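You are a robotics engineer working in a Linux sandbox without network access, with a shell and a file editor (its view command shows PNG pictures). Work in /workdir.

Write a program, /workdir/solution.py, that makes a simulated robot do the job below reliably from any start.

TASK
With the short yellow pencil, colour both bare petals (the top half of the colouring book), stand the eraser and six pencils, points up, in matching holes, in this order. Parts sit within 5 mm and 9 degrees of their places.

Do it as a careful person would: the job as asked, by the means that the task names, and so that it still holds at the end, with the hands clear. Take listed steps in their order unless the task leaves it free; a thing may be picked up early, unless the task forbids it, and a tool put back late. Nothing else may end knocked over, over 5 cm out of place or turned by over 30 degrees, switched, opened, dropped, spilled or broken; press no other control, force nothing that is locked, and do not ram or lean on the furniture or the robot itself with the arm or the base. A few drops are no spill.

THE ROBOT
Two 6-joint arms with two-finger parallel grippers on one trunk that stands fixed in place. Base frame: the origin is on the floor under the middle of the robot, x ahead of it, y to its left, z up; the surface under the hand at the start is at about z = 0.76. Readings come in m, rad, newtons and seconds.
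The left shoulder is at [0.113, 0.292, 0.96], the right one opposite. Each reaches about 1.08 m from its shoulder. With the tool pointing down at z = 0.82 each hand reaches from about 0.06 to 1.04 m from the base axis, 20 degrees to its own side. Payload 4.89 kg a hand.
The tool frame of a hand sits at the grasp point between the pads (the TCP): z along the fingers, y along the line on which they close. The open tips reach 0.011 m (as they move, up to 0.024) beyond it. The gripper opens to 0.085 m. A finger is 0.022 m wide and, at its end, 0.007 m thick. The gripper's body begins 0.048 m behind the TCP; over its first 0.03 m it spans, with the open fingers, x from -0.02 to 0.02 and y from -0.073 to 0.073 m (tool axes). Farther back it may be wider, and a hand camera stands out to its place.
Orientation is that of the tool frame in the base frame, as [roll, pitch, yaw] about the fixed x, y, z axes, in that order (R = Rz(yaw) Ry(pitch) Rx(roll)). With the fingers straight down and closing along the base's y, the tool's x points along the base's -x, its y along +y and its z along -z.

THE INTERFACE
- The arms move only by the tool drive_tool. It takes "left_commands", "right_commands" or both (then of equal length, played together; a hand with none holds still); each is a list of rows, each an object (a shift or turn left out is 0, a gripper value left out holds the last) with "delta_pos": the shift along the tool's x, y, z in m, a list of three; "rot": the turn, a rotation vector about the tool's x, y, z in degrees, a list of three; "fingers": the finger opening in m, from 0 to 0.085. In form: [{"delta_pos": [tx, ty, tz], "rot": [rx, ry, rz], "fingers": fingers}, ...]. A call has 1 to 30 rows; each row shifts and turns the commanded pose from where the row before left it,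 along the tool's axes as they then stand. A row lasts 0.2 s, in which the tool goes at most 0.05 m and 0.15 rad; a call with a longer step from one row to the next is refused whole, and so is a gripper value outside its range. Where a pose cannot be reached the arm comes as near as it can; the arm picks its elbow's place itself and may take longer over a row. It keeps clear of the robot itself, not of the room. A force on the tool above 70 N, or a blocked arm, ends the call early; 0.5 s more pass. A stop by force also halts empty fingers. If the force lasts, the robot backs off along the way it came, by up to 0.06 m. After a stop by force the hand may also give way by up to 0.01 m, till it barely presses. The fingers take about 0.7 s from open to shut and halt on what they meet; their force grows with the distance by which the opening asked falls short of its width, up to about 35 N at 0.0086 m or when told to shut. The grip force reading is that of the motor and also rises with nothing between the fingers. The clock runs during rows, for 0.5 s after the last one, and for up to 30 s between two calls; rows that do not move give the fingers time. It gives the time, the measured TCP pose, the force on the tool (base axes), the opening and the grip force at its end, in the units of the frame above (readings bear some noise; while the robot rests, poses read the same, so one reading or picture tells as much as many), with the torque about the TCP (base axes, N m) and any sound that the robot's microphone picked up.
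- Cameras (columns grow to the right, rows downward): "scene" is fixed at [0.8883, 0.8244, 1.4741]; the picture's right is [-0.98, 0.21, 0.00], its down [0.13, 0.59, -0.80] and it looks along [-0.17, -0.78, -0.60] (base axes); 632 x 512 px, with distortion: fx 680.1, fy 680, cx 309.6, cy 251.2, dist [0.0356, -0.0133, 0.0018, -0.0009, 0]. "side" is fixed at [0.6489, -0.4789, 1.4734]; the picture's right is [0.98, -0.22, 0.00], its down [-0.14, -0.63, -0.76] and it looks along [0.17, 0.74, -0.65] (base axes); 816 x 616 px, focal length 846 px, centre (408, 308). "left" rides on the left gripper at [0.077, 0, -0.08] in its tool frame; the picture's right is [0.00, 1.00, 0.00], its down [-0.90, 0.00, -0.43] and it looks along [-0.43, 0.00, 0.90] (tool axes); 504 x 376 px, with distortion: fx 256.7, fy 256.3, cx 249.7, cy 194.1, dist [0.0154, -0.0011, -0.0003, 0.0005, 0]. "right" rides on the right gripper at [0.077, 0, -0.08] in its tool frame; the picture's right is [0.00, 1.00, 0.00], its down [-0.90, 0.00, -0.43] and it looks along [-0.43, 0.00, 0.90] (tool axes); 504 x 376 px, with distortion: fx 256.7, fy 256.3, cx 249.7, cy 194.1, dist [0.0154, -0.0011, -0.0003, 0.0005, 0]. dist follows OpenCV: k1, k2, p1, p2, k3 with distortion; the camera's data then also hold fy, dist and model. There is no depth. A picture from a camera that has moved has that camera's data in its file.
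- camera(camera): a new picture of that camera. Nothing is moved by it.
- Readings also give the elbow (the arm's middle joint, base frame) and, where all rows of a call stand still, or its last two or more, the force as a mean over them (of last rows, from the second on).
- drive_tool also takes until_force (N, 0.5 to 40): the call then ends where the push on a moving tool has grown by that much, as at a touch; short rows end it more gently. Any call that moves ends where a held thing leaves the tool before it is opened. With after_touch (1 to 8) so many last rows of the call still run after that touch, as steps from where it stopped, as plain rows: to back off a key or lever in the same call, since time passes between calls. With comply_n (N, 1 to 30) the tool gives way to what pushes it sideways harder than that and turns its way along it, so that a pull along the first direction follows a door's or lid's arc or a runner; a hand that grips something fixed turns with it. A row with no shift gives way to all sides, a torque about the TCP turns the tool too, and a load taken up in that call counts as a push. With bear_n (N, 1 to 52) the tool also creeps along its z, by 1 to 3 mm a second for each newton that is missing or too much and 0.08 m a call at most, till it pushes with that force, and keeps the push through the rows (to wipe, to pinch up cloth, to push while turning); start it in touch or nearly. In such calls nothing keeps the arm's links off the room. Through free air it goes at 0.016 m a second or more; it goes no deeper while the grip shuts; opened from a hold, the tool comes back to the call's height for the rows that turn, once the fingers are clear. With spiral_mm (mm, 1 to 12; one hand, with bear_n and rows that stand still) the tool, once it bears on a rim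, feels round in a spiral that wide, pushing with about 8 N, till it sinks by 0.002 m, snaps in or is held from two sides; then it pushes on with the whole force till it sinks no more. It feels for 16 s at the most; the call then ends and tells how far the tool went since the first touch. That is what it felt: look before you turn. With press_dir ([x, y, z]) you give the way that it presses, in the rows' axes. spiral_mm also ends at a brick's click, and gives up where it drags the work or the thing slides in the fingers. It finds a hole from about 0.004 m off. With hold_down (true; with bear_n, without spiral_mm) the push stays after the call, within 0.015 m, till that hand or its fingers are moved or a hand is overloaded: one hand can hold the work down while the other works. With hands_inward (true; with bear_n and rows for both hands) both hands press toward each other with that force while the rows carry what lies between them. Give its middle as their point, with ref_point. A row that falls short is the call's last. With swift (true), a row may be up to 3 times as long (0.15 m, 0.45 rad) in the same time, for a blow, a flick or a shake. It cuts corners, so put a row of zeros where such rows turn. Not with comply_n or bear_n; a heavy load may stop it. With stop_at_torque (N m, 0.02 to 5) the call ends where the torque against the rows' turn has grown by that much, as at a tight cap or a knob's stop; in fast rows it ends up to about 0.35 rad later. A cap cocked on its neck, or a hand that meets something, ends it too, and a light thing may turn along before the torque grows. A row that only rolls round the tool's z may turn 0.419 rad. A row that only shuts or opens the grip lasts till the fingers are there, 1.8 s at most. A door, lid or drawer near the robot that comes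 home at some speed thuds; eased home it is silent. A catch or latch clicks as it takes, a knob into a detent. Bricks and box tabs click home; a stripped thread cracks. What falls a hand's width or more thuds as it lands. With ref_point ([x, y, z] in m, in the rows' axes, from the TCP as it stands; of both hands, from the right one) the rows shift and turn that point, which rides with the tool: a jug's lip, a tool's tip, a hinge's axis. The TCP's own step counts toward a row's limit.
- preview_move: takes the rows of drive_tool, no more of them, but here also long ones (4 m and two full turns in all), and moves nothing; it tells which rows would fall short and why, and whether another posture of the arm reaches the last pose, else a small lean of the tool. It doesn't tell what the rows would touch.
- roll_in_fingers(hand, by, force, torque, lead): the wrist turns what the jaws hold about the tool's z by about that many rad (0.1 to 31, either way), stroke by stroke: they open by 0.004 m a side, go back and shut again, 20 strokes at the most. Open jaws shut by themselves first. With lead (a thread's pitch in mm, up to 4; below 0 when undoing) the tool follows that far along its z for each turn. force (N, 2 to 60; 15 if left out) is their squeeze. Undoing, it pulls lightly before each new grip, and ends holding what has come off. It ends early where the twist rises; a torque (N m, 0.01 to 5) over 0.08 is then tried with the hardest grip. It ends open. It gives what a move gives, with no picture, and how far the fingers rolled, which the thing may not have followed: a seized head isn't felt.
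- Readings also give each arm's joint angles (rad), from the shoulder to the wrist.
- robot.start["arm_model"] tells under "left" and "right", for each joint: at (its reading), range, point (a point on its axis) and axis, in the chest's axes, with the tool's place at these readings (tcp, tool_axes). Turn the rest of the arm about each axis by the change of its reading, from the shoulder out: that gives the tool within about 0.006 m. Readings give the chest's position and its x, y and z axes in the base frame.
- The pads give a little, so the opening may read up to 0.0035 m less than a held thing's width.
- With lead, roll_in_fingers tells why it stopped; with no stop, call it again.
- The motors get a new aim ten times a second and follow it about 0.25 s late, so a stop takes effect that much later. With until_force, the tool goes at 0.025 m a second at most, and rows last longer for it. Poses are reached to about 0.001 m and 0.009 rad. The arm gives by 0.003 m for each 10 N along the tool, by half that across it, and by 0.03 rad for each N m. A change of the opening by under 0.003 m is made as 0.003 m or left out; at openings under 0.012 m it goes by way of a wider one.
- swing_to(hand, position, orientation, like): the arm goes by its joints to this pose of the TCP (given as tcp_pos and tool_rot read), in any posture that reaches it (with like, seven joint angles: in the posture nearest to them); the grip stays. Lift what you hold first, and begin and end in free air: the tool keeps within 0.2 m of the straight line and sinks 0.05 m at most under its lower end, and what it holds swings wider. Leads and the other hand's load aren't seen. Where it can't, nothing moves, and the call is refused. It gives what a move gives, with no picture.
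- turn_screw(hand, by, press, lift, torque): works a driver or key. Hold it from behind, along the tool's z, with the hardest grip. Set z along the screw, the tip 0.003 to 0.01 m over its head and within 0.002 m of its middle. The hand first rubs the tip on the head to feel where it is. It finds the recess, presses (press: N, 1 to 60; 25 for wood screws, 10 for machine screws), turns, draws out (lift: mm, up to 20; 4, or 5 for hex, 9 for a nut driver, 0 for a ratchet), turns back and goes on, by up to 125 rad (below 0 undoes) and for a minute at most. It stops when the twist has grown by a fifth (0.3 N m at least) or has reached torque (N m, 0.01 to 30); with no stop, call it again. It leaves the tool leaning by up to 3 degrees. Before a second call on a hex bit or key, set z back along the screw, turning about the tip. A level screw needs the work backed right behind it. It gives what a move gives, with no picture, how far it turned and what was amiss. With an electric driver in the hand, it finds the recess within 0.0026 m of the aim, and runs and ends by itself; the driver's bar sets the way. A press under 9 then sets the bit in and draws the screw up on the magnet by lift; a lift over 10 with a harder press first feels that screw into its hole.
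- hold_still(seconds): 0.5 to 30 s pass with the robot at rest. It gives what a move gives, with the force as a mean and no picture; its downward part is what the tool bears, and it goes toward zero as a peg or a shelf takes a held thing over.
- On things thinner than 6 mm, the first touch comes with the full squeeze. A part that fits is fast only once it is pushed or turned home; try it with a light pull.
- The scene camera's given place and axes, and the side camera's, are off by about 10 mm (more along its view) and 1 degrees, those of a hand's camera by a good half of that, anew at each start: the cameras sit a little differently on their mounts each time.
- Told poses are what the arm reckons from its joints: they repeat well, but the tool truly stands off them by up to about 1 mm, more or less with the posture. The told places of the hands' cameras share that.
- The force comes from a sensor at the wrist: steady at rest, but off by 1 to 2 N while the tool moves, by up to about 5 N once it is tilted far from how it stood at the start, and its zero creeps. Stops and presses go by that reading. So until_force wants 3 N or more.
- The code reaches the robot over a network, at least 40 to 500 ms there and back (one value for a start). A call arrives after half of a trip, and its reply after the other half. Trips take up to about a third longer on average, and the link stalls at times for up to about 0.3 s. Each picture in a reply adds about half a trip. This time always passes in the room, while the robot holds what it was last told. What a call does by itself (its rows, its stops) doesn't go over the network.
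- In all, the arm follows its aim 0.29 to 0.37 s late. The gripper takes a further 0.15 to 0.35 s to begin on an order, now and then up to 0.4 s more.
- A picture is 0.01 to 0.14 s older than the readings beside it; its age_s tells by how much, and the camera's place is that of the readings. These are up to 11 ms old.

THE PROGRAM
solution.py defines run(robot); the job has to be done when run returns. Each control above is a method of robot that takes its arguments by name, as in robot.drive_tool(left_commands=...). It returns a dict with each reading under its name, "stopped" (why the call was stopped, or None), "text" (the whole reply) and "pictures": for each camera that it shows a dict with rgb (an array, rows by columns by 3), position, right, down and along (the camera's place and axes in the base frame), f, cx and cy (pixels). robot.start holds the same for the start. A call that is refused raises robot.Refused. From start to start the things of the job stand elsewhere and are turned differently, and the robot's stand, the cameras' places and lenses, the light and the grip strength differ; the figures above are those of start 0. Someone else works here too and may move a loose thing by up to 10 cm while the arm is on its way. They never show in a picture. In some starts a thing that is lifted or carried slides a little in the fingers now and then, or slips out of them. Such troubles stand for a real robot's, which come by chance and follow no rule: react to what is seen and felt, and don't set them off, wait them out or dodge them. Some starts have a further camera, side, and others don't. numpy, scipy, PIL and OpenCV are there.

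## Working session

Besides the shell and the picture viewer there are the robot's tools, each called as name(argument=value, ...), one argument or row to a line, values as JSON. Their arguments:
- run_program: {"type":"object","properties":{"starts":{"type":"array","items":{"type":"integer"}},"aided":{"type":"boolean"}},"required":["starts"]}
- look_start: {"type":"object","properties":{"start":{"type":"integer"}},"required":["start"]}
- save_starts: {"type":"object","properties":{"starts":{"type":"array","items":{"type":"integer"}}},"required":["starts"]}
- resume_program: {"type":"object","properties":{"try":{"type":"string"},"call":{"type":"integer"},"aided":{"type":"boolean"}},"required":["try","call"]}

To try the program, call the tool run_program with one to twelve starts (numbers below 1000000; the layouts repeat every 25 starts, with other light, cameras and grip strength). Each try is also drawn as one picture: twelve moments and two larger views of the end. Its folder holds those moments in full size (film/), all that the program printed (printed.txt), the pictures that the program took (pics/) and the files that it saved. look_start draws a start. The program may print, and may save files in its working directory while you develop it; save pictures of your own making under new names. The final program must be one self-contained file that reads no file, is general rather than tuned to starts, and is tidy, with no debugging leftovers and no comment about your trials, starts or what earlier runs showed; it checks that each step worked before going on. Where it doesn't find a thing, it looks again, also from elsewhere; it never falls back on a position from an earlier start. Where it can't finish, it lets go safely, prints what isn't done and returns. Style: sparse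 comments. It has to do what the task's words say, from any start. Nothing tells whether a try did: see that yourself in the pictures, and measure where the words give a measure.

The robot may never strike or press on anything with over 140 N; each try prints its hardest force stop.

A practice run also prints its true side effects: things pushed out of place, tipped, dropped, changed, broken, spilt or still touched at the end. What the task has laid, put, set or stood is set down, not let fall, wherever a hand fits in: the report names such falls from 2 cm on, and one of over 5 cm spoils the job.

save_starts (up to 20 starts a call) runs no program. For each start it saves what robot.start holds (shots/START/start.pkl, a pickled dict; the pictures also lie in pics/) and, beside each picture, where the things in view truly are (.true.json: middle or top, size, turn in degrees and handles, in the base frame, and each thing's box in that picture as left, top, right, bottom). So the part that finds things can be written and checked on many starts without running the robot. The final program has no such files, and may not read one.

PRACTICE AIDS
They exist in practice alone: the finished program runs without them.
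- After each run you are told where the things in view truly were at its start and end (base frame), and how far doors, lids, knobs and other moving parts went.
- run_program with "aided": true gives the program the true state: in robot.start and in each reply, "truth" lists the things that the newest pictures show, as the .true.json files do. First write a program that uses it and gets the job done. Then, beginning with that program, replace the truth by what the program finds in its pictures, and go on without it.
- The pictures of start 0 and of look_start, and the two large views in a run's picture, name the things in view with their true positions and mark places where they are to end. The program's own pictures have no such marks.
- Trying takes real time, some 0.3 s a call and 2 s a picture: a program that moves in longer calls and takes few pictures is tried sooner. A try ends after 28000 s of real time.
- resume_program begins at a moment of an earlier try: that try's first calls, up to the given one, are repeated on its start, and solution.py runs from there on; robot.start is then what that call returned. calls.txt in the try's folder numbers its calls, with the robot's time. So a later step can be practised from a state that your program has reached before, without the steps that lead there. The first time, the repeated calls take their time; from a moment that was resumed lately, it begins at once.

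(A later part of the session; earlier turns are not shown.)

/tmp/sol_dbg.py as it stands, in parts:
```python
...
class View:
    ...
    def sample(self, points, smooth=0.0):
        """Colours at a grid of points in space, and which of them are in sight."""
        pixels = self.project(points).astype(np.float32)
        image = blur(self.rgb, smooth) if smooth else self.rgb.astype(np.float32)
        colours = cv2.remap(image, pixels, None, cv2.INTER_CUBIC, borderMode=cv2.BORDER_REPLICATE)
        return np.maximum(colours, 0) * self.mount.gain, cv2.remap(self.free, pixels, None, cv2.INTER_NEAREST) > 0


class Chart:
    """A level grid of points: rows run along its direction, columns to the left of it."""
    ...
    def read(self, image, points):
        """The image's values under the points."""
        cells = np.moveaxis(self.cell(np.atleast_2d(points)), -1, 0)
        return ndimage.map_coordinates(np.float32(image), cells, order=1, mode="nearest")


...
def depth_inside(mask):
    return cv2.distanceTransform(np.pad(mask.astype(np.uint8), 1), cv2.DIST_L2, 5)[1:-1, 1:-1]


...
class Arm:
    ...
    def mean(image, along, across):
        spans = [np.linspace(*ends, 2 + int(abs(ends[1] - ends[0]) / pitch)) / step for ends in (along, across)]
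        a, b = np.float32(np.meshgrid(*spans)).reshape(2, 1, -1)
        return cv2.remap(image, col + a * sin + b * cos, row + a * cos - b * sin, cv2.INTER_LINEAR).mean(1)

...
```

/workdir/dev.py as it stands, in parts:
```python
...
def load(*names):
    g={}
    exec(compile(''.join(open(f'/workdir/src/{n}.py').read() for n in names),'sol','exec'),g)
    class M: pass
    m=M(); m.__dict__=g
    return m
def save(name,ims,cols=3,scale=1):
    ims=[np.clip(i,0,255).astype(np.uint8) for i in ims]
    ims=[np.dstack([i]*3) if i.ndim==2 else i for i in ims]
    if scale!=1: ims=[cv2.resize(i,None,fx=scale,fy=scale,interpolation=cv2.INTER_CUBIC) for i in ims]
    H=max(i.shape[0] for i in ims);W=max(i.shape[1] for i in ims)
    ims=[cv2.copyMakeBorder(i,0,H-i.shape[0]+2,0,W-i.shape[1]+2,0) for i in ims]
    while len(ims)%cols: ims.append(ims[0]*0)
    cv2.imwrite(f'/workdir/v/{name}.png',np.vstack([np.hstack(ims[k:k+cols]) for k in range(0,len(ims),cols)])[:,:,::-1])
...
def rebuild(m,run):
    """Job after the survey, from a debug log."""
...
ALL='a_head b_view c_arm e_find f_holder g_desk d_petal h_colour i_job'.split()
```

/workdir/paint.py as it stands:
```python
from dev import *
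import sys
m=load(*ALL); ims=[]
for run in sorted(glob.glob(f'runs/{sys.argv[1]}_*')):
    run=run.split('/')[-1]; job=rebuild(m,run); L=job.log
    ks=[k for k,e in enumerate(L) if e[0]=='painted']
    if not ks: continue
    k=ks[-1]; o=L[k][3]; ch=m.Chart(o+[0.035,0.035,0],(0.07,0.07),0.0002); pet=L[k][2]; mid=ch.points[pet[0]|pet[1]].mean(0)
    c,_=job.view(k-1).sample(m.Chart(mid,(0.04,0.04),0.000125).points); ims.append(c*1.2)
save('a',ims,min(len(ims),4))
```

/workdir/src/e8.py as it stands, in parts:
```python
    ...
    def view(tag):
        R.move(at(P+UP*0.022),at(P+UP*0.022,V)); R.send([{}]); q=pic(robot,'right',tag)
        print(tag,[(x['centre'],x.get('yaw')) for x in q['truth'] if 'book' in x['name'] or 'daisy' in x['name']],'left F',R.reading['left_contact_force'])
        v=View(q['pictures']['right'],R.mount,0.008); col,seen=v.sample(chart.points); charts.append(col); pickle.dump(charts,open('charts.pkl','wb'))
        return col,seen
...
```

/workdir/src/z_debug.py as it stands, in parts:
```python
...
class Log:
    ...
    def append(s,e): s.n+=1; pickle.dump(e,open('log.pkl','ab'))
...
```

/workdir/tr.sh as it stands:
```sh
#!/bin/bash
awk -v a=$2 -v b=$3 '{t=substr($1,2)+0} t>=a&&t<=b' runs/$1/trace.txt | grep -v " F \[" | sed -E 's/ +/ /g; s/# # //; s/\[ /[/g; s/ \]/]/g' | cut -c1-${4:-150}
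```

run_program(
  starts=[53,55,56,61,64,67,68,69],
)

```text
start 53: the program ran to its end; ended at 1028 s after 453 calls; force stops 0; side effects: none; picture: runs/023_start53/film.png
truly, at the start (base frame, m): short yellow pencil middle [0.843, 0.011, 0.763], turned -93.0 degrees; top half of the colouring book middle [0.796, -0.181, 0.764], turned to -0.0 degrees (shut 0.0, open 178.0); white eraser middle [0.797, 0.11, 0.766], turned -120.0 degrees; short red pencil middle [0.706, 0.079, 0.763], turned 180.0 degrees; short green pencil middle [0.733, 0.007, 0.763], turned -148.0 degrees; short blue pencil middle [0.603, -0.097, 0.763], turned 151.0 degrees; short grey pencil middle [0.694, 0.114, 0.763], turned 0.0 degrees; worn orange pencil middle [0.548, 0.027, 0.763], turned -80.0 degrees; pencil tin lid middle [0.723, 0.24, 0.778], turned to -0.0 degrees (shut 0.0, open 112.0); blue pencil tin middle [0.725, 0.24, 0.768], turned -90.0 degrees; rubber stamp middle [0.71, 0.44, 0.798], turned -82.0 degrees; colouring book middle [0.794, -0.164, 0.761], turned -90.0 degrees; pearl hair pin middle [0.782, -0.311, 0.763], turned -90.0 degrees; red fabric rose middle [0.832, -0.339, 0.783], turned -90.0 degrees; white rose arrangement middle [0.877, -0.101, 0.807], turned -90.0 degrees; pearl hair pin middle [0.693, -0.402, 0.763], turned -20.0 degrees
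truly, at the end (base frame, m): short yellow pencil middle [0.912, 0.096, 0.814], turned 175.0 degrees; top half of the colouring book middle [0.795, -0.183, 0.764], turned to -0.0 degrees (shut 0.0, open 178.0); white eraser middle [0.912, -0.028, 0.801], turned -107.0 degrees; short red pencil middle [0.912, 0.076, 0.814], turned 84.0 degrees; short green pencil middle [0.912, 0.056, 0.814], turned 85.0 degrees; short blue pencil middle [0.912, 0.036, 0.814], turned 113.0 degrees; short grey pencil middle [0.912, 0.016, 0.814], turned 83.0 degrees; worn orange pencil middle [0.912, -0.004, 0.808], turned 148.0 degrees; sharpener switch middle [0.742, -0.522, 0.87], slid to 0.0 (shut 0.0, open 0.016); electric pencil sharpener middle [0.715, -0.53, 0.812], turned -90.0 degrees; shavings drawer middle [0.697, -0.53, 0.784], slid to 0.0 (shut 0.0, open 0.042); rubber stamp middle [0.71, 0.44, 0.798], turned -82.0 degrees; pearl hair pin middle [0.693, -0.402, 0.763], turned -20.0 degrees
truly, parts that move: top half of the colouring book turns from 0 (shut) to 178 (open) degrees: -0 at the start, -0 to -0 on the way, -0 at the end; pencil tin lid turns from 0 (shut) to 112 (open) degrees: -0 at the start, -0 to -0 on the way, -0 at the end; sharpener switch slides from 0 (shut) to 16 (open) mm: 0 at the start, 0 to 0 on the way, 0 at the end; shavings drawer slides from 0 (shut) to 42 (open) mm: 0 at the start, 0 to 0 on the way, 0 at the end; ink pad lid turns from 0 (shut) to 112 (open) degrees: -0 at the start, -0 to -0 on the way, -0 at the end
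t175 PRINT colour: missed the yellow pencil
t1028 PRINT Done.

start 55: the program ran to its end; ended at 903 s after 424 calls; force stops 0; side effects: none; picture: runs/023_start55/film.png
truly, at the start (base frame, m): short yellow pencil middle [0.675, -0.051, 0.763], turned -75.0 degrees; top half of the colouring book middle [0.846, -0.081, 0.764], turned to -0.0 degrees (shut 0.0, open 178.0); white eraser middle [0.67, 0.105, 0.766], turned -95.0 degrees; short red pencil middle [0.75, 0.121, 0.763], turned -7.0 degrees; short green pencil middle [0.869, 0.103, 0.763], turned 150.0 degrees; short blue pencil middle [0.787, 0.186, 0.763], turned -173.0 degrees; short grey pencil middle [0.678, 0.2, 0.763], turned 152.0 degrees; worn orange pencil middle [0.749, 0.071, 0.763], turned 6.0 degrees; pencil tin lid middle [0.773, 0.34, 0.778], turned to -0.0 degrees (shut 0.0, open 112.0); blue pencil tin middle [0.775, 0.34, 0.768], turned -90.0 degrees; rubber stamp middle [0.76, 0.54, 0.798], turned -82.0 degrees; pencil shaving middle [0.935, 0.284, 0.767], turned 50.0 degrees; pencil shaving middle [0.926, 0.265, 0.767], turned 120.0 degrees; white dish middle [0.94, 0.27, 0.774], turned -90.0 degrees; pencil shaving middle [0.945, 0.256, 0.767], turned -90.0 degrees; pencil shaving middle [0.954, 0.274, 0.767], turned -20.0 degrees
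truly, at the end (base frame, m): short yellow pencil middle [0.962, 0.195, 0.814], turned 66.0 degrees; top half of the colouring book middle [0.847, -0.081, 0.764], turned to -0.0 degrees (shut 0.0, open 178.0); white eraser middle [0.963, 0.072, 0.801], turned -58.0 degrees; short red pencil middle [0.962, 0.175, 0.814], turned -65.0 degrees; short green pencil middle [0.963, 0.156, 0.814], turned 72.0 degrees; short blue pencil middle [0.963, 0.136, 0.814], turned 102.0 degrees; short grey pencil middle [0.963, 0.116, 0.814], turned 75.0 degrees; worn orange pencil middle [0.963, 0.096, 0.808], turned 155.0 degrees; rubber stamp middle [0.76, 0.54, 0.798], turned -82.0 degrees; shavings drawer middle [0.747, -0.43, 0.784], slid to 0.0 (shut 0.0, open 0.042); electric pencil sharpener middle [0.765, -0.43, 0.812], turned -90.0 degrees; pearl hair pin middle [0.743, -0.302, 0.763], turned -20.0 degrees
truly, parts that move: top half of the colouring book turns from 0 (shut) to 178 (open) degrees: -0 at the start, -0 to -0 on the way, -0 at the end; pencil tin lid turns from 0 (shut) to 112 (open) degrees: -0 at the start, -0 to -0 on the way, -0 at the end; sharpener switch slides from 0 (shut) to 16 (open) mm: 0 at the start, 0 to 0 on the way, 0 at the end; shavings drawer slides from 0 (shut) to 42 (open) mm: 0 at the start, 0 to 0 on the way, 0 at the end; ink pad lid turns from 0 (shut) to 112 (open) degrees: -0 at the start, -0 to -0 on the way, -0 at the end
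t903 PRINT Done.

start 56: the program ran to its end; ended at 953 s after 481 calls; force stops 0; side effects: none; picture: runs/023_start56/film.png
truly, at the start (base frame, m): short yellow pencil middle [0.682, -0.059, 0.763], turned 137.0 degrees; top half of the colouring book middle [0.796, -0.231, 0.764], turned to -0.0 degrees (shut 0.0, open 178.0); white eraser middle [0.835, -0.032, 0.766], turned -75.0 degrees; short red pencil middle [0.801, 0.049, 0.763], turned 179.0 degrees; short green pencil middle [0.587, -0.145, 0.763], turned -115.0 degrees; short blue pencil middle [0.7, 0.063, 0.763], turned 143.0 degrees; short grey pencil middle [0.592, -0.056, 0.763], turned 150.0 degrees; worn orange pencil middle [0.753, -0.017, 0.763], turned -177.0 degrees; rubber stamp middle [0.71, 0.39, 0.798], turned -82.0 degrees; pencil tin lid middle [0.723, 0.19, 0.778], turned to -0.0 degrees (shut 0.0, open 112.0); blue pencil tin middle [0.725, 0.19, 0.768], turned -90.0 degrees; pearl hair pin middle [0.782, -0.361, 0.763], turned -90.0 degrees; red fabric rose middle [0.832, -0.389, 0.783], turned -90.0 degrees; colouring book middle [0.794, -0.214, 0.761], turned -90.0 degrees; sharpener switch middle [0.742, -0.572, 0.87], slid to 0.0 (shut 0.0, open 0.016); white fabric blossom middle [0.792, -0.431, 0.769], turned -90.0 degrees
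truly, at the end (base frame, m): short yellow pencil middle [0.911, 0.047, 0.814], turned 93.0 degrees; top half of the colouring book middle [0.797, -0.231, 0.764], turned to -0.0 degrees (shut 0.0, open 178.0); white eraser middle [0.859, -0.065, 0.766], turned -79.0 degrees; short red pencil middle [0.912, 0.026, 0.814], turned 93.0 degrees; short green pencil middle [0.911, 0.006, 0.814], turned 76.0 degrees; short blue pencil middle [0.912, -0.014, 0.814], turned 85.0 degrees; short grey pencil middle [0.912, -0.034, 0.814], turned 85.0 degrees; worn orange pencil middle [0.911, -0.054, 0.808], turned 138.0 degrees; sharpener switch middle [0.742, -0.572, 0.87], slid to 0.0 (shut 0.0, open 0.016); electric pencil sharpener middle [0.715, -0.58, 0.812], turned -90.0 degrees; shavings drawer middle [0.697, -0.58, 0.784], slid to 0.0 (shut 0.0, open 0.042); pearl hair pin middle [0.693, -0.452, 0.763], turned -20.0 degrees; rubber stamp middle [0.71, 0.39, 0.798], turned -82.0 degrees; pearl hair pin middle [0.782, -0.361, 0.763], turned -90.0 degrees
truly, parts that move: top half of the colouring book turns from 0 (shut) to 178 (open) degrees: -0 at the start, -0 to -0 on the way, -0 at the end; pencil tin lid turns from 0 (shut) to 112 (open) degrees: -0 at the start, -0 to -0 on the way, -0 at the end; sharpener switch slides from 0 (shut) to 16 (open) mm: 0 at the start, 0 to 0 on the way, 0 at the end; shavings drawer slides from 0 (shut) to 42 (open) mm: 0 at the start, 0 to 0 on the way, 0 at the end; ink pad lid turns from 0 (shut) to 112 (open) degrees: -0 at the start, -0 to -0 on the way, -0 at the end
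t294 PRINT stow: no room beside the eraser
t307 PRINT stow: no room beside the eraser
t317 PRINT stow: no room beside the eraser
t327 PRINT stow: no room beside the eraser
t330 PRINT stow: no way to take the eraser
t346 PRINT stow: no room beside the eraser
t358 PRINT stow: no room beside the eraser
t374 PRINT stow: no room beside the eraser
t812 PRINT stow: the yellow pencil slipped from the fingers
t911 PRINT stow: no way to take the eraser
t928 PRINT stow: no room beside the eraser
t938 PRINT stow: no room beside the eraser
t953 PRINT Not done: standing the eraser

start 61: the program ran to its end; ended at 2732 s after 1550 calls; force stops 0; side effects: none; picture: runs/023_start61/film.png
truly, at the start (base frame, m): short yellow pencil middle [0.56, 0.094, 0.763], turned 170.0 degrees; top half of the colouring book middle [0.76, -0.078, 0.764], turned to -0.0 degrees (shut 0.0, open 178.0); white eraser middle [0.55, 0.207, 0.766], turned 79.0 degrees; short red pencil middle [0.781, 0.15, 0.763], turned 53.0 degrees; short green pencil middle [0.766, 0.078, 0.763], turned 17.0 degrees; short blue pencil middle [0.646, 0.16, 0.763], turned 0.0 degrees; short grey pencil middle [0.658, 0.215, 0.763], turned -17.0 degrees; worn orange pencil middle [0.665, 0.12, 0.763], turned 24.0 degrees; colouring book middle [0.758, -0.06, 0.761], turned -90.0 degrees; pencil tin lid middle [0.673, 0.34, 0.778], turned to -0.0 degrees (shut 0.0, open 112.0); pearl hair pin middle [0.732, -0.211, 0.763], turned -90.0 degrees; blue pencil tin middle [0.675, 0.34, 0.768], turned -90.0 degrees; rubber stamp middle [0.66, 0.54, 0.798], turned -82.0 degrees; red fabric rose middle [0.782, -0.239, 0.783], turned -90.0 degrees; white rose arrangement middle [0.841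, 0.003, 0.807], turned -90.0 degrees; pearl hair pin middle [0.643, -0.302, 0.763], turned -20.0 degrees
truly, at the end (base frame, m): short yellow pencil middle [0.864, 0.2, 0.814], turned -64.0 degrees; top half of the colouring book middle [0.765, -0.083, 0.764], turned to -0.0 degrees (shut 0.0, open 178.0); white eraser middle [0.863, 0.078, 0.801], turned -92.0 degrees; short red pencil middle [0.863, 0.18, 0.814], turned 16.0 degrees; short green pencil middle [0.863, 0.16, 0.814], turned 116.0 degrees; short blue pencil middle [0.863, 0.14, 0.814], turned 116.0 degrees; short grey pencil middle [0.863, 0.119, 0.814], turned -135.0 degrees; worn orange pencil middle [0.863, 0.1, 0.808], turned -128.0 degrees; sharpener switch middle [0.692, -0.422, 0.87], slid to 0.0 (shut 0.0, open 0.016); electric pencil sharpener middle [0.665, -0.43, 0.812], turned -90.0 degrees; rubber stamp middle [0.66, 0.54, 0.798], turned -82.0 degrees; shavings drawer middle [0.647, -0.43, 0.784], slid to 0.0 (shut 0.0, open 0.042); pencil tin lid middle [0.673, 0.34, 0.778], turned to -0.0 degrees (shut 0.0, open 112.0); pearl hair pin middle [0.643, -0.302, 0.763], turned -20.0 degrees; blue pencil tin middle [0.675, 0.34, 0.768], turned -90.0 degrees; plywood plaque middle [0.66, -0.745, 0.762], turned -84.0 degrees
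truly, parts that move: top half of the colouring book turns from 0 (shut) to 178 (open) degrees: -0 at the start, -0 to -0 on the way, -0 at the end; pencil tin lid turns from 0 (shut) to 112 (open) degrees: -0 at the start, -0 to -0 on the way, -0 at the end; sharpener switch slides from 0 (shut) to 16 (open) mm: 0 at the start, 0 to 0 on the way, 0 at the end; shavings drawer slides from 0 (shut) to 42 (open) mm: 0 at the start, 0 to 0 on the way, 0 at the end; ink pad lid turns from 0 (shut) to 112 (open) degrees: -0 at the start, -0 to -0 on the way, -0 at the end
t119 PRINT colour: the yellow pencil slipped from the fingers
t360 PRINT colour: the petals still show white
t594 PRINT colour: the petals still show white
t830 PRINT colour: the petals still show white
t1063 PRINT colour: the petals still show white
t1299 PRINT colour: the petals still show white
t1535 PRINT colour: the petals still show white
t1772 PRINT colour: the petals still show white
t1895 PRINT stow: the orange pencil slipped from the fingers
t1940 PRINT stow: the orange pencil has shifted in the fingers
t1969 PRINT stow: the orange pencil has shifted in the fingers
t1998 PRINT stow: the orange pencil has shifted in the fingers
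t2026 PRINT stow: the orange pencil has shifted in the fingers
t2055 PRINT stow: the orange pencil has shifted in the fingers
t2084 PRINT stow: the orange pencil has shifted in the fingers
t2113 PRINT stow: the orange pencil has shifted in the fingers
t2641 PRINT stow: the orange pencil did not go into its hole
t2666 PRINT stow: the orange pencil slipped from the fingers
t2732 PRINT Not done: colouring the petals

start 64: the program ran to its end; ended at 817 s after 402 calls; force stops 0; side effects: none; picture: runs/023_start64/film.png
truly, at the start (base frame, m): short yellow pencil middle [0.842, -0.055, 0.768], turned -116.0 degrees; top half of the colouring book middle [0.846, -0.081, 0.764], turned to -0.0 degrees (shut 0.0, open 178.0); white eraser middle [0.87, 0.105, 0.766], turned 42.0 degrees; short red pencil middle [0.776, 0.082, 0.763], turned 6.0 degrees; short green pencil middle [0.776, 0.185, 0.763], turned -25.0 degrees; short blue pencil middle [0.672, 0.128, 0.763], turned -87.0 degrees; short grey pencil middle [0.636, 0.23, 0.763], turned 145.0 degrees; worn orange pencil middle [0.644, -0.024, 0.763], turned 98.0 degrees; pencil tin lid middle [0.773, 0.34, 0.778], turned to -0.0 degrees (shut 0.0, open 112.0); blue pencil tin middle [0.775, 0.34, 0.768], turned -90.0 degrees; pearl hair pin middle [0.743, -0.302, 0.763], turned -20.0 degrees; pearl hair pin middle [0.832, -0.211, 0.763], turned -90.0 degrees; sharpener switch middle [0.792, -0.422, 0.87], slid to 0.0 (shut 0.0, open 0.016); colouring book middle [0.844, -0.064, 0.761], turned -90.0 degrees; white fabric blossom middle [0.842, -0.281, 0.769], turned -90.0 degrees; rubber stamp middle [0.76, 0.54, 0.798], turned -82.0 degrees
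truly, at the end (base frame, m): short yellow pencil middle [0.962, 0.196, 0.814], turned 175.0 degrees; top half of the colouring book middle [0.846, -0.082, 0.764], turned to -0.0 degrees (shut 0.0, open 178.0); white eraser middle [0.962, 0.073, 0.801], turned -96.0 degrees; short red pencil middle [0.961, 0.176, 0.814], turned 89.0 degrees; short green pencil middle [0.962, 0.156, 0.814], turned 84.0 degrees; short blue pencil middle [0.962, 0.136, 0.814], turned 83.0 degrees; short grey pencil middle [0.962, 0.115, 0.814], turned 83.0 degrees; worn orange pencil middle [0.962, 0.096, 0.808], turned 160.0 degrees; rubber stamp middle [0.76, 0.54, 0.798], turned -82.0 degrees; shavings drawer middle [0.747, -0.43, 0.784], slid to 0.0 (shut 0.0, open 0.042); electric pencil sharpener middle [0.765, -0.43, 0.812], turned -90.0 degrees; sharpener switch middle [0.792, -0.422, 0.87], slid to 0.0 (shut 0.0, open 0.016); pearl hair pin middle [0.743, -0.302, 0.763], turned -20.0 degrees
truly, parts that move: top half of the colouring book turns from 0 (shut) to 178 (open) degrees: -0 at the start, -0 to -0 on the way, -0 at the end; pencil tin lid turns from 0 (shut) to 112 (open) degrees: -0 at the start, -0 to -0 on the way, -0 at the end; sharpener switch slides from 0 (shut) to 16 (open) mm: 0 at the start, 0 to 0 on the way, 0 at the end; shavings drawer slides from 0 (shut) to 42 (open) mm: 0 at the start, 0 to 0 on the way, 0 at the end; ink pad lid turns from 0 (shut) to 112 (open) degrees: -0 at the start, -0 to -0 on the way, -0 at the end
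t817 PRINT Done.

start 67: the program ran to its end; ended at 1132 s after 604 calls; force stops 0; side effects: none; picture: runs/023_start67/film.png
truly, at the start (base frame, m): short yellow pencil middle [0.715, -0.078, 0.767], turned 153.0 degrees; top half of the colouring book middle [0.846, -0.131, 0.764], turned to -0.0 degrees (shut 0.0, open 178.0); white eraser middle [0.737, 0.069, 0.766], turned 138.0 degrees; short red pencil middle [0.806, 0.155, 0.763], turned 178.0 degrees; short green pencil middle [0.849, 0.031, 0.763], turned 30.0 degrees; short blue pencil middle [0.78, 0.125, 0.763], turned -2.0 degrees; short grey pencil middle [0.638, 0.148, 0.763], turned -101.0 degrees; worn orange pencil middle [0.614, -0.069, 0.763], turned -132.0 degrees; pencil tin lid middle [0.773, 0.29, 0.778], turned to -0.0 degrees (shut 0.0, open 112.0); blue pencil tin middle [0.775, 0.29, 0.768], turned -90.0 degrees; rubber stamp middle [0.76, 0.49, 0.798], turned -82.0 degrees
truly, at the end (base frame, m): short yellow pencil middle [0.962, 0.146, 0.814], turned 115.0 degrees; top half of the colouring book middle [0.848, -0.131, 0.764], turned to -0.0 degrees (shut 0.0, open 178.0); white eraser middle [0.962, 0.023, 0.801], turned -95.0 degrees; short red pencil middle [0.962, 0.126, 0.814], turned 81.0 degrees; short green pencil middle [0.962, 0.106, 0.814], turned 17.0 degrees; short blue pencil middle [0.962, 0.086, 0.814], turned 85.0 degrees; short grey pencil middle [0.962, 0.066, 0.814], turned 69.0 degrees; worn orange pencil middle [0.962, 0.046, 0.808], turned 152.0 degrees; shavings drawer middle [0.747, -0.48, 0.784], slid to 0.0 (shut 0.0, open 0.042); electric pencil sharpener middle [0.765, -0.48, 0.812], turned -90.0 degrees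; sharpener switch middle [0.792, -0.472, 0.87], slid to 0.0 (shut 0.0, open 0.016); rubber stamp middle [0.76, 0.49, 0.798], turned -82.0 degrees; pearl hair pin middle [0.743, -0.352, 0.763], turned -20.0 degrees
truly, parts that move: top half of the colouring book turns from 0 (shut) to 178 (open) degrees: -0 at the start, -0 to -0 on the way, -0 at the end; pencil tin lid turns from 0 (shut) to 112 (open) degrees: -0 at the start, -0 to -0 on the way, -0 at the end; sharpener switch slides from 0 (shut) to 16 (open) mm: 0 at the start, 0 to 0 on the way, 0 at the end; shavings drawer slides from 0 (shut) to 42 (open) mm: 0 at the start, 0 to 0 on the way, 0 at the end; ink pad lid turns from 0 (shut) to 112 (open) degrees: -0 at the start, -0 to -0 on the way, -0 at the end
t398 PRINT colour: the petals still show white
t590 PRINT stow: missed the eraser
t1132 PRINT Done.

start 68: the program ran to its end; ended at 928 s after 464 calls; force stops 0; side effects: none; picture: runs/023_start68/film.png
truly, at the start (base frame, m): short yellow pencil middle [0.623, 0.02, 0.763], turned 167.0 degrees; top half of the colouring book middle [0.796, -0.081, 0.764], turned to -0.0 degrees (shut 0.0, open 178.0); white eraser middle [0.832, 0.167, 0.766], turned 104.0 degrees; short red pencil middle [0.618, -0.086, 0.763], turned 126.0 degrees; short green pencil middle [0.647, 0.112, 0.763], turned -80.0 degrees; short blue pencil middle [0.744, 0.174, 0.763], turned -2.0 degrees; short grey pencil middle [0.694, 0.225, 0.763], turned 2.0 degrees; worn orange pencil middle [0.738, 0.101, 0.763], turned 37.0 degrees; pencil tin lid middle [0.723, 0.34, 0.778], turned to -0.0 degrees (shut 0.0, open 112.0); blue pencil tin middle [0.725, 0.34, 0.768], turned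 -90.0 degrees; pearl hair pin middle [0.693, -0.302, 0.763], turned -20.0 degrees; rubber stamp middle [0.71, 0.54, 0.798], turned -82.0 degrees; sharpener switch middle [0.742, -0.422, 0.87], slid to 0.0 (shut 0.0, open 0.016); pencil shaving middle [0.876, 0.265, 0.767], turned 120.0 degrees; pencil shaving middle [0.885, 0.284, 0.767], turned 50.0 degrees; pearl hair pin middle [0.782, -0.211, 0.763], turned -90.0 degrees
truly, at the end (base frame, m): short yellow pencil middle [0.912, 0.195, 0.814], turned 115.0 degrees; top half of the colouring book middle [0.797, -0.081, 0.764], turned to -0.0 degrees (shut 0.0, open 178.0); white eraser middle [0.913, 0.072, 0.801], turned -82.0 degrees; short red pencil middle [0.912, 0.176, 0.814], turned 79.0 degrees; short green pencil middle [0.912, 0.155, 0.814], turned 81.0 degrees; short blue pencil middle [0.912, 0.136, 0.814], turned 98.0 degrees; short grey pencil middle [0.912, 0.115, 0.814], turned 82.0 degrees; worn orange pencil middle [0.912, 0.095, 0.808], turned 153.0 degrees; sharpener switch middle [0.742, -0.422, 0.87], slid to 0.0 (shut 0.0, open 0.016); electric pencil sharpener middle [0.715, -0.43, 0.812], turned -90.0 degrees; shavings drawer middle [0.697, -0.43, 0.784], slid to 0.0 (shut 0.0, open 0.042); pearl hair pin middle [0.693, -0.302, 0.763], turned -20.0 degrees; pencil tin lid middle [0.723, 0.34, 0.778], turned to -0.0 degrees (shut 0.0, open 112.0); blue pencil tin middle [0.725, 0.34, 0.768], turned -90.0 degrees; plywood plaque middle [0.71, -0.745, 0.762], turned -84.0 degrees
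truly, parts that move: top half of the colouring book turns from 0 (shut) to 178 (open) degrees: -0 at the start, -0 to -0 on the way, -0 at the end; pencil tin lid turns from 0 (shut) to 112 (open) degrees: -0 at the start, -0 to -0 on the way, -0 at the end; sharpener switch slides from 0 (shut) to 16 (open) mm: 0 at the start, 0 to 0 on the way, 0 at the end; shavings drawer slides from 0 (shut) to 42 (open) mm: 0 at the start, 0 to 0 on the way, 0 at the end; ink pad lid turns from 0 (shut) to 112 (open) degrees: -0 at the start, -0 to -0 on the way, -0 at the end
t476 PRINT stow: the grey pencil was not there
t666 PRINT stow: missed the green pencil
t928 PRINT Done.

start 69: the program ran to its end; ended at 1010 s after 495 calls; force stops 0; side effects: none; picture: runs/023_start69/film.png
truly, at the start (base frame, m): short yellow pencil middle [0.747, 0.15, 0.763], turned -148.0 degrees; top half of the colouring book middle [0.811, -0.03, 0.764], turned to -0.0 degrees (shut 0.0, open 178.0); white eraser middle [0.83, 0.178, 0.766], turned -90.0 degrees; short red pencil middle [0.738, 0.192, 0.763], turned -6.0 degrees; short green pencil middle [0.666, 0.057, 0.765], turned 50.0 degrees; short blue pencil middle [0.633, 0.28, 0.763], turned -75.0 degrees; short grey pencil middle [0.735, 0.252, 0.763], turned -37.0 degrees; worn orange pencil middle [0.695, 0.137, 0.763], turned 32.0 degrees; pencil tin lid middle [0.723, 0.39, 0.778], turned to -0.0 degrees (shut 0.0, open 112.0); rubber stamp middle [0.71, 0.59, 0.798], turned -82.0 degrees; blue pencil tin middle [0.725, 0.39, 0.768], turned -90.0 degrees; pearl hair pin middle [0.693, -0.252, 0.763], turned -20.0 degrees; pearl hair pin middle [0.782, -0.161, 0.763], turned -90.0 degrees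; sharpener switch middle [0.742, -0.372, 0.87], slid to 0.0 (shut 0.0, open 0.016); white fabric blossom middle [0.792, -0.231, 0.769], turned -90.0 degrees; red fabric rose middle [0.832, -0.189, 0.783], turned -90.0 degrees
truly, at the end (base frame, m): short yellow pencil middle [0.912, 0.245, 0.814], turned -65.0 degrees; top half of the colouring book middle [0.813, -0.031, 0.764], turned to -0.0 degrees (shut 0.0, open 178.0); white eraser middle [0.913, 0.122, 0.801], turned -71.0 degrees; short red pencil middle [0.913, 0.226, 0.814], turned -124.0 degrees; short green pencil middle [0.912, 0.206, 0.814], turned 80.0 degrees; short blue pencil middle [0.912, 0.186, 0.814], turned 62.0 degrees; short grey pencil middle [0.912, 0.166, 0.814], turned 72.0 degrees; worn orange pencil middle [0.912, 0.145, 0.808], turned 152.0 degrees; rubber stamp middle [0.71, 0.59, 0.798], turned -82.0 degrees; electric pencil sharpener middle [0.715, -0.38, 0.812], turned -90.0 degrees; sharpener switch middle [0.742, -0.372, 0.87], slid to 0.0 (shut 0.0, open 0.016); shavings drawer middle [0.697, -0.38, 0.784], slid to 0.0 (shut 0.0, open 0.042); pencil tin lid middle [0.723, 0.39, 0.778], turned to -0.0 degrees (shut 0.0, open 112.0); plywood plaque middle [0.71, -0.695, 0.762], turned -84.0 degrees; blue pencil tin middle [0.725, 0.39, 0.768], turned -90.0 degrees; pearl hair pin middle [0.693, -0.252, 0.763], turned -20.0 degrees
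truly, parts that move: top half of the colouring book turns from 0 (shut) to 178 (open) degrees: -0 at the start, -0 to -0 on the way, -0 at the end; pencil tin lid turns from 0 (shut) to 112 (open) degrees: -0 at the start, -0 to -0 on the way, -0 at the end; sharpener switch slides from 0 (shut) to 16 (open) mm: 0 at the start, 0 to 0 on the way, 0 at the end; shavings drawer slides from 0 (shut) to 42 (open) mm: 0 at the start, 0 to 0 on the way, 0 at the end; ink pad lid turns from 0 (shut) to 112 (open) degrees: -0 at the start, -0 to -0 on the way, -0 at the end
t1010 PRINT Done.
```

```bash
cd /workdir && python paint.py 023; for s in 61 67; do echo == $s; awk -v b=420 '{t=substr($1,2)+0} t<=b' runs/023_start$s/trace.txt | grep -E "gaps|correct_tip|PRINT|spot yellow|grip right|find_flower" | sed -E 's/ +/ /g; s/# //g' | cut -c1-110 | head -48; done
```

```text
== 61
t79 spot yellow 0.1800 -> True ([0.5585 0.095 0.7635],2.9632,1.1792)
t79 find_flower -> [ 0.8148 -0.0928 0.7641] 
t104 spot yellow -> True ([0.5585 0.0952 0.7635],2.9612,1.2014)
t104 spot yellow -> True ([0.5583 0.0953 0.7635],2.9632,1.2307)
t117 grip right 0 -> 0.0080 at [0.5442 0.0979 0.7843] F[-0.1 -0.3 0.4] w0.0080
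t119 PRINT colour: the yellow pencil slipped from the fingers
t127 spot yellow -> True ([0.5637 0.123 0.7635],2.9642,1.2141)
t127 spot yellow -> True ([0.5637 0.1229 0.7635],2.9642,1.2533)
t135 spot yellow -> True ([0.5629 0.1235 0.7635],2.9572,1.2077)
t135 spot yellow -> True ([0.5629 0.1235 0.7635],2.9602,1.2365)
t148 grip right 0 -> 0.0080 at [0.549 0.1264 0.7841] F[-0.2 0. 0.3] w0.0080
t170 gaps [1.0, 1.0] [ 0.0285 -0. 0.0218]
t184 gaps [1.0, 1.0] [ 0.0254 -0. 0.0184]
t184 correct_tip -> False [ 0.0254 -0. 0.0184]
t197 gaps [0.983, 1.0] [ 0.0255 -0. 0.0185]
t197 correct_tip -> False [ 0.0255 -0. 0.0185]
t211 gaps [0.991, 1.0] [ 0.0256 -0. 0.0186]
t211 correct_tip -> False [ 0.0256 -0. 0.0186]
t224 gaps [0.992, 0.99] [ 0.0255 -0. 0.0186]
t224 correct_tip -> False [ 0.0255 -0. 0.0186]
t237 gaps [0.944, 0.984] [ 0.026 -0. 0.0191]
t237 correct_tip -> False [ 0.026 -0. 0.0191]
t250 gaps [0.949, 0.99] [ 0.026 -0. 0.0191]
t250 correct_tip -> False [ 0.026 -0. 0.0191]
t264 gaps [0.948, 0.978] [ 0.0259 -0. 0.019 ]
t264 correct_tip -> False [ 0.0259 -0. 0.019 ]
t277 gaps [0.945, 0.972] [ 0.026 -0. 0.0191]
t277 correct_tip -> False [ 0.026 -0. 0.0191]
t290 gaps [0.934, 0.951] [ 0.026 -0. 0.0191]
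t290 correct_tip -> False [ 0.026 -0. 0.0191]
t304 gaps [0.95, 0.966] [ 0.0259 -0. 0.019 ]
t304 correct_tip -> False [ 0.0259 -0. 0.019 ]
t318 gaps [0.947, 0.962] [ 0.0258 -0. 0.0189]
t318 correct_tip -> False [ 0.0258 -0. 0.0189]
t331 gaps [0.947, 0.968] [ 0.0259 -0. 0.019 ]
t331 correct_tip -> False [ 0.0259 -0. 0.019 ]
t344 gaps [0.944, 0.964] [ 0.0261 -0. 0.0191]
t344 correct_tip -> False [ 0.0261 -0. 0.0191]
t357 gaps [0.935, 0.954] [ 0.026 -0. 0.0191]
t357 correct_tip -> False [ 0.026 -0. 0.0191]
t360 PRINT colour: the petals still show white
t373 grip right 0.0160 -> 0.0159 at [ 0.5279 -0.0979 0.7843] F[ 0.9 -0.3 0. ] w0.0159
t377 spot yellow -> True ([ 0.5412 -0.0914 0.7635],-2.9969,1.2821)
t377 spot yellow -> True ([ 0.5411 -0.0915 0.7635],-2.9969,1.3091)
t389 grip right 0 -> 0.0080 at [ 0.5289 -0.0942 0.7841] F[0.1 0.1 0.3] w0.0080
t410 gaps [0.948, 0.958] [ 0.0285 -0. 0.0218]
== 67
t83 spot yellow 0.1800 -> True ([ 0.7128 -0.0771 0.7635],2.6750,1.1682)
t83 find_flower -> [ 0.9 -0.1486 0.7637] 
t103 spot yellow -> True ([ 0.7131 -0.0779 0.7635],2.6580,1.1355)
t103 spot yellow -> True ([ 0.7131 -0.0779 0.7635],2.6580,1.1659)
t134 spot yellow -> True ([ 0.6253 -0.1891 0.7635],2.6500,1.2525)
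t134 spot yellow -> True ([ 0.6252 -0.1891 0.7635],2.6500,1.2798)
t146 grip right 0 -> 0.0081 at [ 0.6138 -0.1832 0.7839] F[-0.6 0.5 0.6] w0.0081
t169 gaps [1.0, 1.0] [ 0.0285 -0. 0.0218]
t182 gaps [0.743, 1.0] [ 0.0292 -0. 0.0226]
t182 correct_tip -> True [0.0299 0.0002 0.022 ]
t202 gaps [0.752, 0.128] [0.0297 0.0002 0.0217]
t202 correct_tip -> True [0.0295 0. 0.022 ]
t225 gaps [0.223, 0.097] [0.0295 0. 0.0221]
t225 correct_tip -> True [ 0.0285 -0.0006 0.023 ]
t248 gaps [0.12, 0.126] [ 0.0282 -0.0006 0.0227]
t262 gaps [0.127, 0.121] [ 0.0283 -0.0006 0.0228]
t280 gaps [0.118, 0.112] [ 0.0283 -0.0006 0.0228]
t299 gaps [0.115, 0.116] [ 0.0283 -0.0006 0.0228]
t313 gaps [0.103, 0.106] [ 0.0282 -0.0006 0.0227]
t326 gaps [0.099, 0.107] [ 0.0283 -0.0006 0.0228]
t339 gaps [0.099, 0.118] [ 0.0283 -0.0006 0.0228]
t353 gaps [0.099, 0.121] [ 0.0281 -0.0006 0.0225]
t367 gaps [0.088, 0.116] [ 0.028 -0.0006 0.0225]
t380 gaps [0.104, 0.091] [ 0.028 -0.0006 0.0225]
t396 gaps [0.096, 0.113] [ 0.028 -0.0006 0.0224]
t398 PRINT colour: the petals still show white
t412 grip right 0.0160 -> 0.0164 at [ 0.6126 -0.1889 0.7842] F[-0.9 0.3 0.3] w0.0164
t416 spot yellow -> True ([ 0.6256 -0.1875 0.7635],-3.1016,1.1999)
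t416 spot yellow -> True ([ 0.6256 -0.1876 0.7635],-3.1016,1.2213)
```

View /workdir/v/a.png

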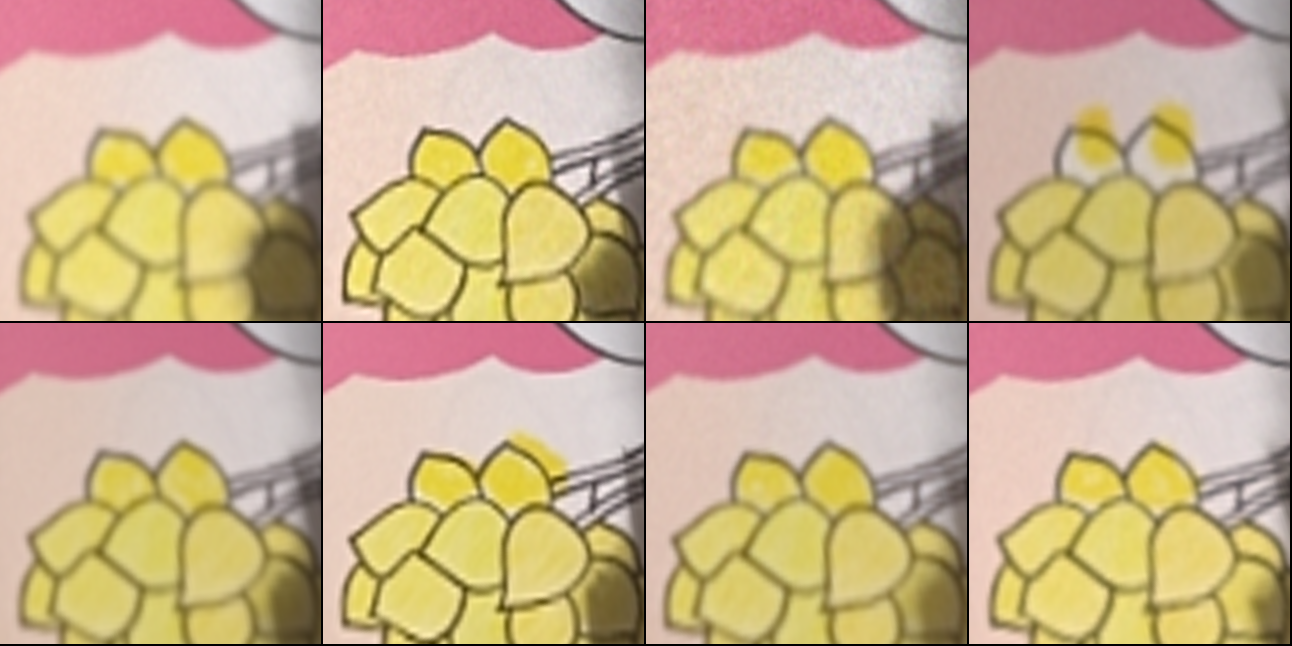

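```bash
cd /workdir && cat > seq.py <<'EOF'
from dev import *
import sys
m=load(*ALL); run=sys.argv[1]; job=rebuild(m,run); L=job.log
ks=[k for k,e in enumerate(L) if e[0]=='painted']; sel=[int(a) for a in sys.argv[2:]]; ims=[];ms=[]
for i in sel:
    k=ks[i]; o=L[k][3]; ch=m.Chart(o+[0.035,0.035,0],(0.07,0.07),0.0002); pet=L[k][2]; mid=ch.points[pet[0]|pet[1]].mean(0)
    z=m.Chart(mid,(0.02,0.024),0.0001); c,_=job.view(k-1).sample(z.points); ims.append(c*1.2)
    p=ch.read(L[k][1],z.points); inner=ch.read((m.depth_inside(pet[0])*0.0002>0.0007)|(m.depth_inside(pet[1])*0.0002>0.0007),z.points)>0.5
    im=np.dstack([p]*3); im[inner&(p<128)]=[255,0,0]; ms.append(im)
save('a',ims+ms,len(ims))
EOF
mv seq.py pseq.py; python pseq.py 023_start67 1 2 3 4 5 14; awk '{t=substr($1,2)+0} t>400&&t<1800' runs/023_start61/trace.txt | grep -E "gaps|PRINT" | sed -E 's/ +/ /g; s/# //g' | awk '/PRINT/{print last; n=0; next} {n++; last=$0; if(n<=3) print}' | cut -c1-70;  ./tr.sh 023_start61 1890 2030 130 | grep -E "spot|silh|PRINT|grip|pick|lay" | cut -c1-110 | head -40
```

```text
t410 gaps [0.948, 0.958] [ 0.0285 -0. 0.0218]
t423 gaps [0.944, 0.865] [0.0291 0. 0.0225]
t436 gaps [0.88, 0.852] [0.0291 0. 0.0225]
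t592 gaps [0.661, 0.694] [ 0.029 -0. 0.0224]
t645 gaps [0.645, 0.694] [ 0.0285 -0. 0.0218]
t658 gaps [0.649, 0.678] [ 0.0289 -0. 0.0223]
t671 gaps [0.645, 0.679] [ 0.0289 -0. 0.0223]
t828 gaps [0.628, 0.611] [ 0.0287 -0. 0.022 ]
t880 gaps [0.633, 0.624] [ 0.0285 -0. 0.0218]
t894 gaps [0.656, 0.63] [ 0.0273 -0. 0.0206]
t907 gaps [0.652, 0.64] [ 0.0274 -0. 0.0206]
t1061 gaps [0.642, 0.624] [0.0278 0. 0.021 ]
t1112 gaps [0.661, 0.657] [ 0.0285 -0. 0.0218]
t1126 gaps [0.643, 0.626] [ 0.029 -0. 0.0224]
t1138 gaps [0.657, 0.636] [ 0.0292 -0. 0.0226]
t1297 gaps [0.639, 0.632] [0.0269 0. 0.02 ]
t1352 gaps [0.633, 0.624] [ 0.0285 -0. 0.0218]
t1365 gaps [0.651, 0.627] [ 0.0288 -0. 0.0222]
t1378 gaps [0.637, 0.626] [ 0.0289 -0. 0.0223]
t1533 gaps [0.654, 0.62] [0.0286 0. 0.0219]
t1587 gaps [0.654, 0.611] [ 0.0285 -0. 0.0218]
t1600 gaps [0.65, 0.619] [ 0.0288 -0. 0.0221]
t1613 gaps [0.63, 0.608] [ 0.0289 -0. 0.0223]
t1770 gaps [0.65, 0.624] [ 0.0263 -0. 0.0194]
t1890 grip left 0 -> 0.0080 at [0.6668 0.1217 0.7842] F[0.9 -0.3 0.7] w0.0080
t1891 > lay left ([0.5088 0.0012 0.7635],-0.9252,1.0000)
t1895 PRINT stow: the orange pencil slipped from the fingers
t1896 spot orange -> True ([0.5958 0.0561 0.7635],0.0050,1.2197)
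t1896 spot orange -> True ([0.5961 0.056 0.7635],0.0140,1.2426)
t1896 > pick left orange .
t1898 spot orange -> True ([0.5959 0.0559 0.7635],0.0100,1.2227)
t1898 spot orange -> True ([0.5957 0.0557 0.7635],0.0100,1.2551)
t1910 grip left 0 -> 0.0080 at [0.5954 0.0549 0.7844] F[0.7 -0.1 0.4] w0.0080
t1911 > lay left ([0.5088 0.0012 0.7635],-0.9252,1.0000)
t1920 grip left 0.0160 -> 0.0164 at [0.5081 0.0007 0.7844] F[0.5 0. 0.5] w0.0164
t1921 > pick left orange . 0.8500
t1924 spot orange -> True ([0.5054 0.0005 0.7635],-0.9225,1.2658)
t1924 spot orange -> True ([0.5053 0.0005 0.7635],-0.9225,1.3050)
t1935 grip left 0 -> 0.0080 at [0.518 -0.0169 0.785] F[0.9 0.4 0.3] w0.0080
t1940 silhouette orange [0.5076 0.001 0.8001] [0.0028 0.0029 1.] 0.0070 -> (1.2361,0.0068) 
t1940 PRINT stow: the orange pencil has shifted in the fingers
t1941 > lay left ([0.5088 0.0012 0.7635],-0.9252,1.0000)
t1949 grip left 0.0160 -> 0.0164 at [0.5213 -0.0161 0.7851] F[0.6 0.6 0.2] w0.0164
t1950 > pick left orange . 0.8500
t1954 spot orange -> True ([0.5081 0.0012 0.7635],-0.9245,1.2772)
t1954 spot orange -> True ([0.5083 0.0011 0.7635],-0.9285,1.3054)
t1964 grip left 0 -> 0.0080 at [0.5208 -0.0162 0.7849] F[0.6 0.5 0.4] w0.0080
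t1969 silhouette orange [0.5078 0.0006 0.8002] [-0.0006 0.0015 1.] 0.0070 -> (1.4145,0.0080) 
t1969 PRINT stow: the orange pencil has shifted in the fingers
t1970 > lay left ([0.5088 0.0012 0.7635],-0.9252,1.0000)
t1978 grip left 0.0160 -> 0.0159 at [0.5213 -0.0158 0.7856] F[0.8 0.2 0.1] w0.0159
t1979 > pick left orange . 0.8500
t1983 spot orange -> True ([0.51 0.0031 0.7635],-0.9275,1.2856)
t1983 spot orange -> True ([0.5101 0.0031 0.7635],-0.9285,1.3288)
t1993 grip left 0 -> 0.0080 at [0.5225 -0.0144 0.7851] F[0.9 0.6 0.6] w0.0080
t1998 silhouette orange [0.508 0.0008 0.8001] [-0.0001 0.0044 1.] 0.0070 -> (1.2033,0.0064) 
t1998 PRINT stow: the orange pencil has shifted in the fingers
t1999 > lay left ([0.5088 0.0012 0.7635],-0.9252,1.0000)
t2007 grip left 0.0160 -> 0.0164 at [0.5215 -0.0157 0.785] F[0.7 0.6 0.] w0.0164
t2008 > pick left orange . 0.8500
t2012 spot orange -> True ([0.5084 0.0012 0.7635],-0.9375,1.2809)
t2012 spot orange -> True ([0.5084 0.0013 0.7635],-0.9345,1.3174)
t2021 grip left 0 -> 0.0080 at [0.5204 -0.016 0.7851] F[0.6 0.7 0.5] w0.0080
t2026 silhouette orange [0.5078 0.0008 0.8001] [0.001 0.0053 1.] 0.0070 -> (1.2281,0.0064) 
```

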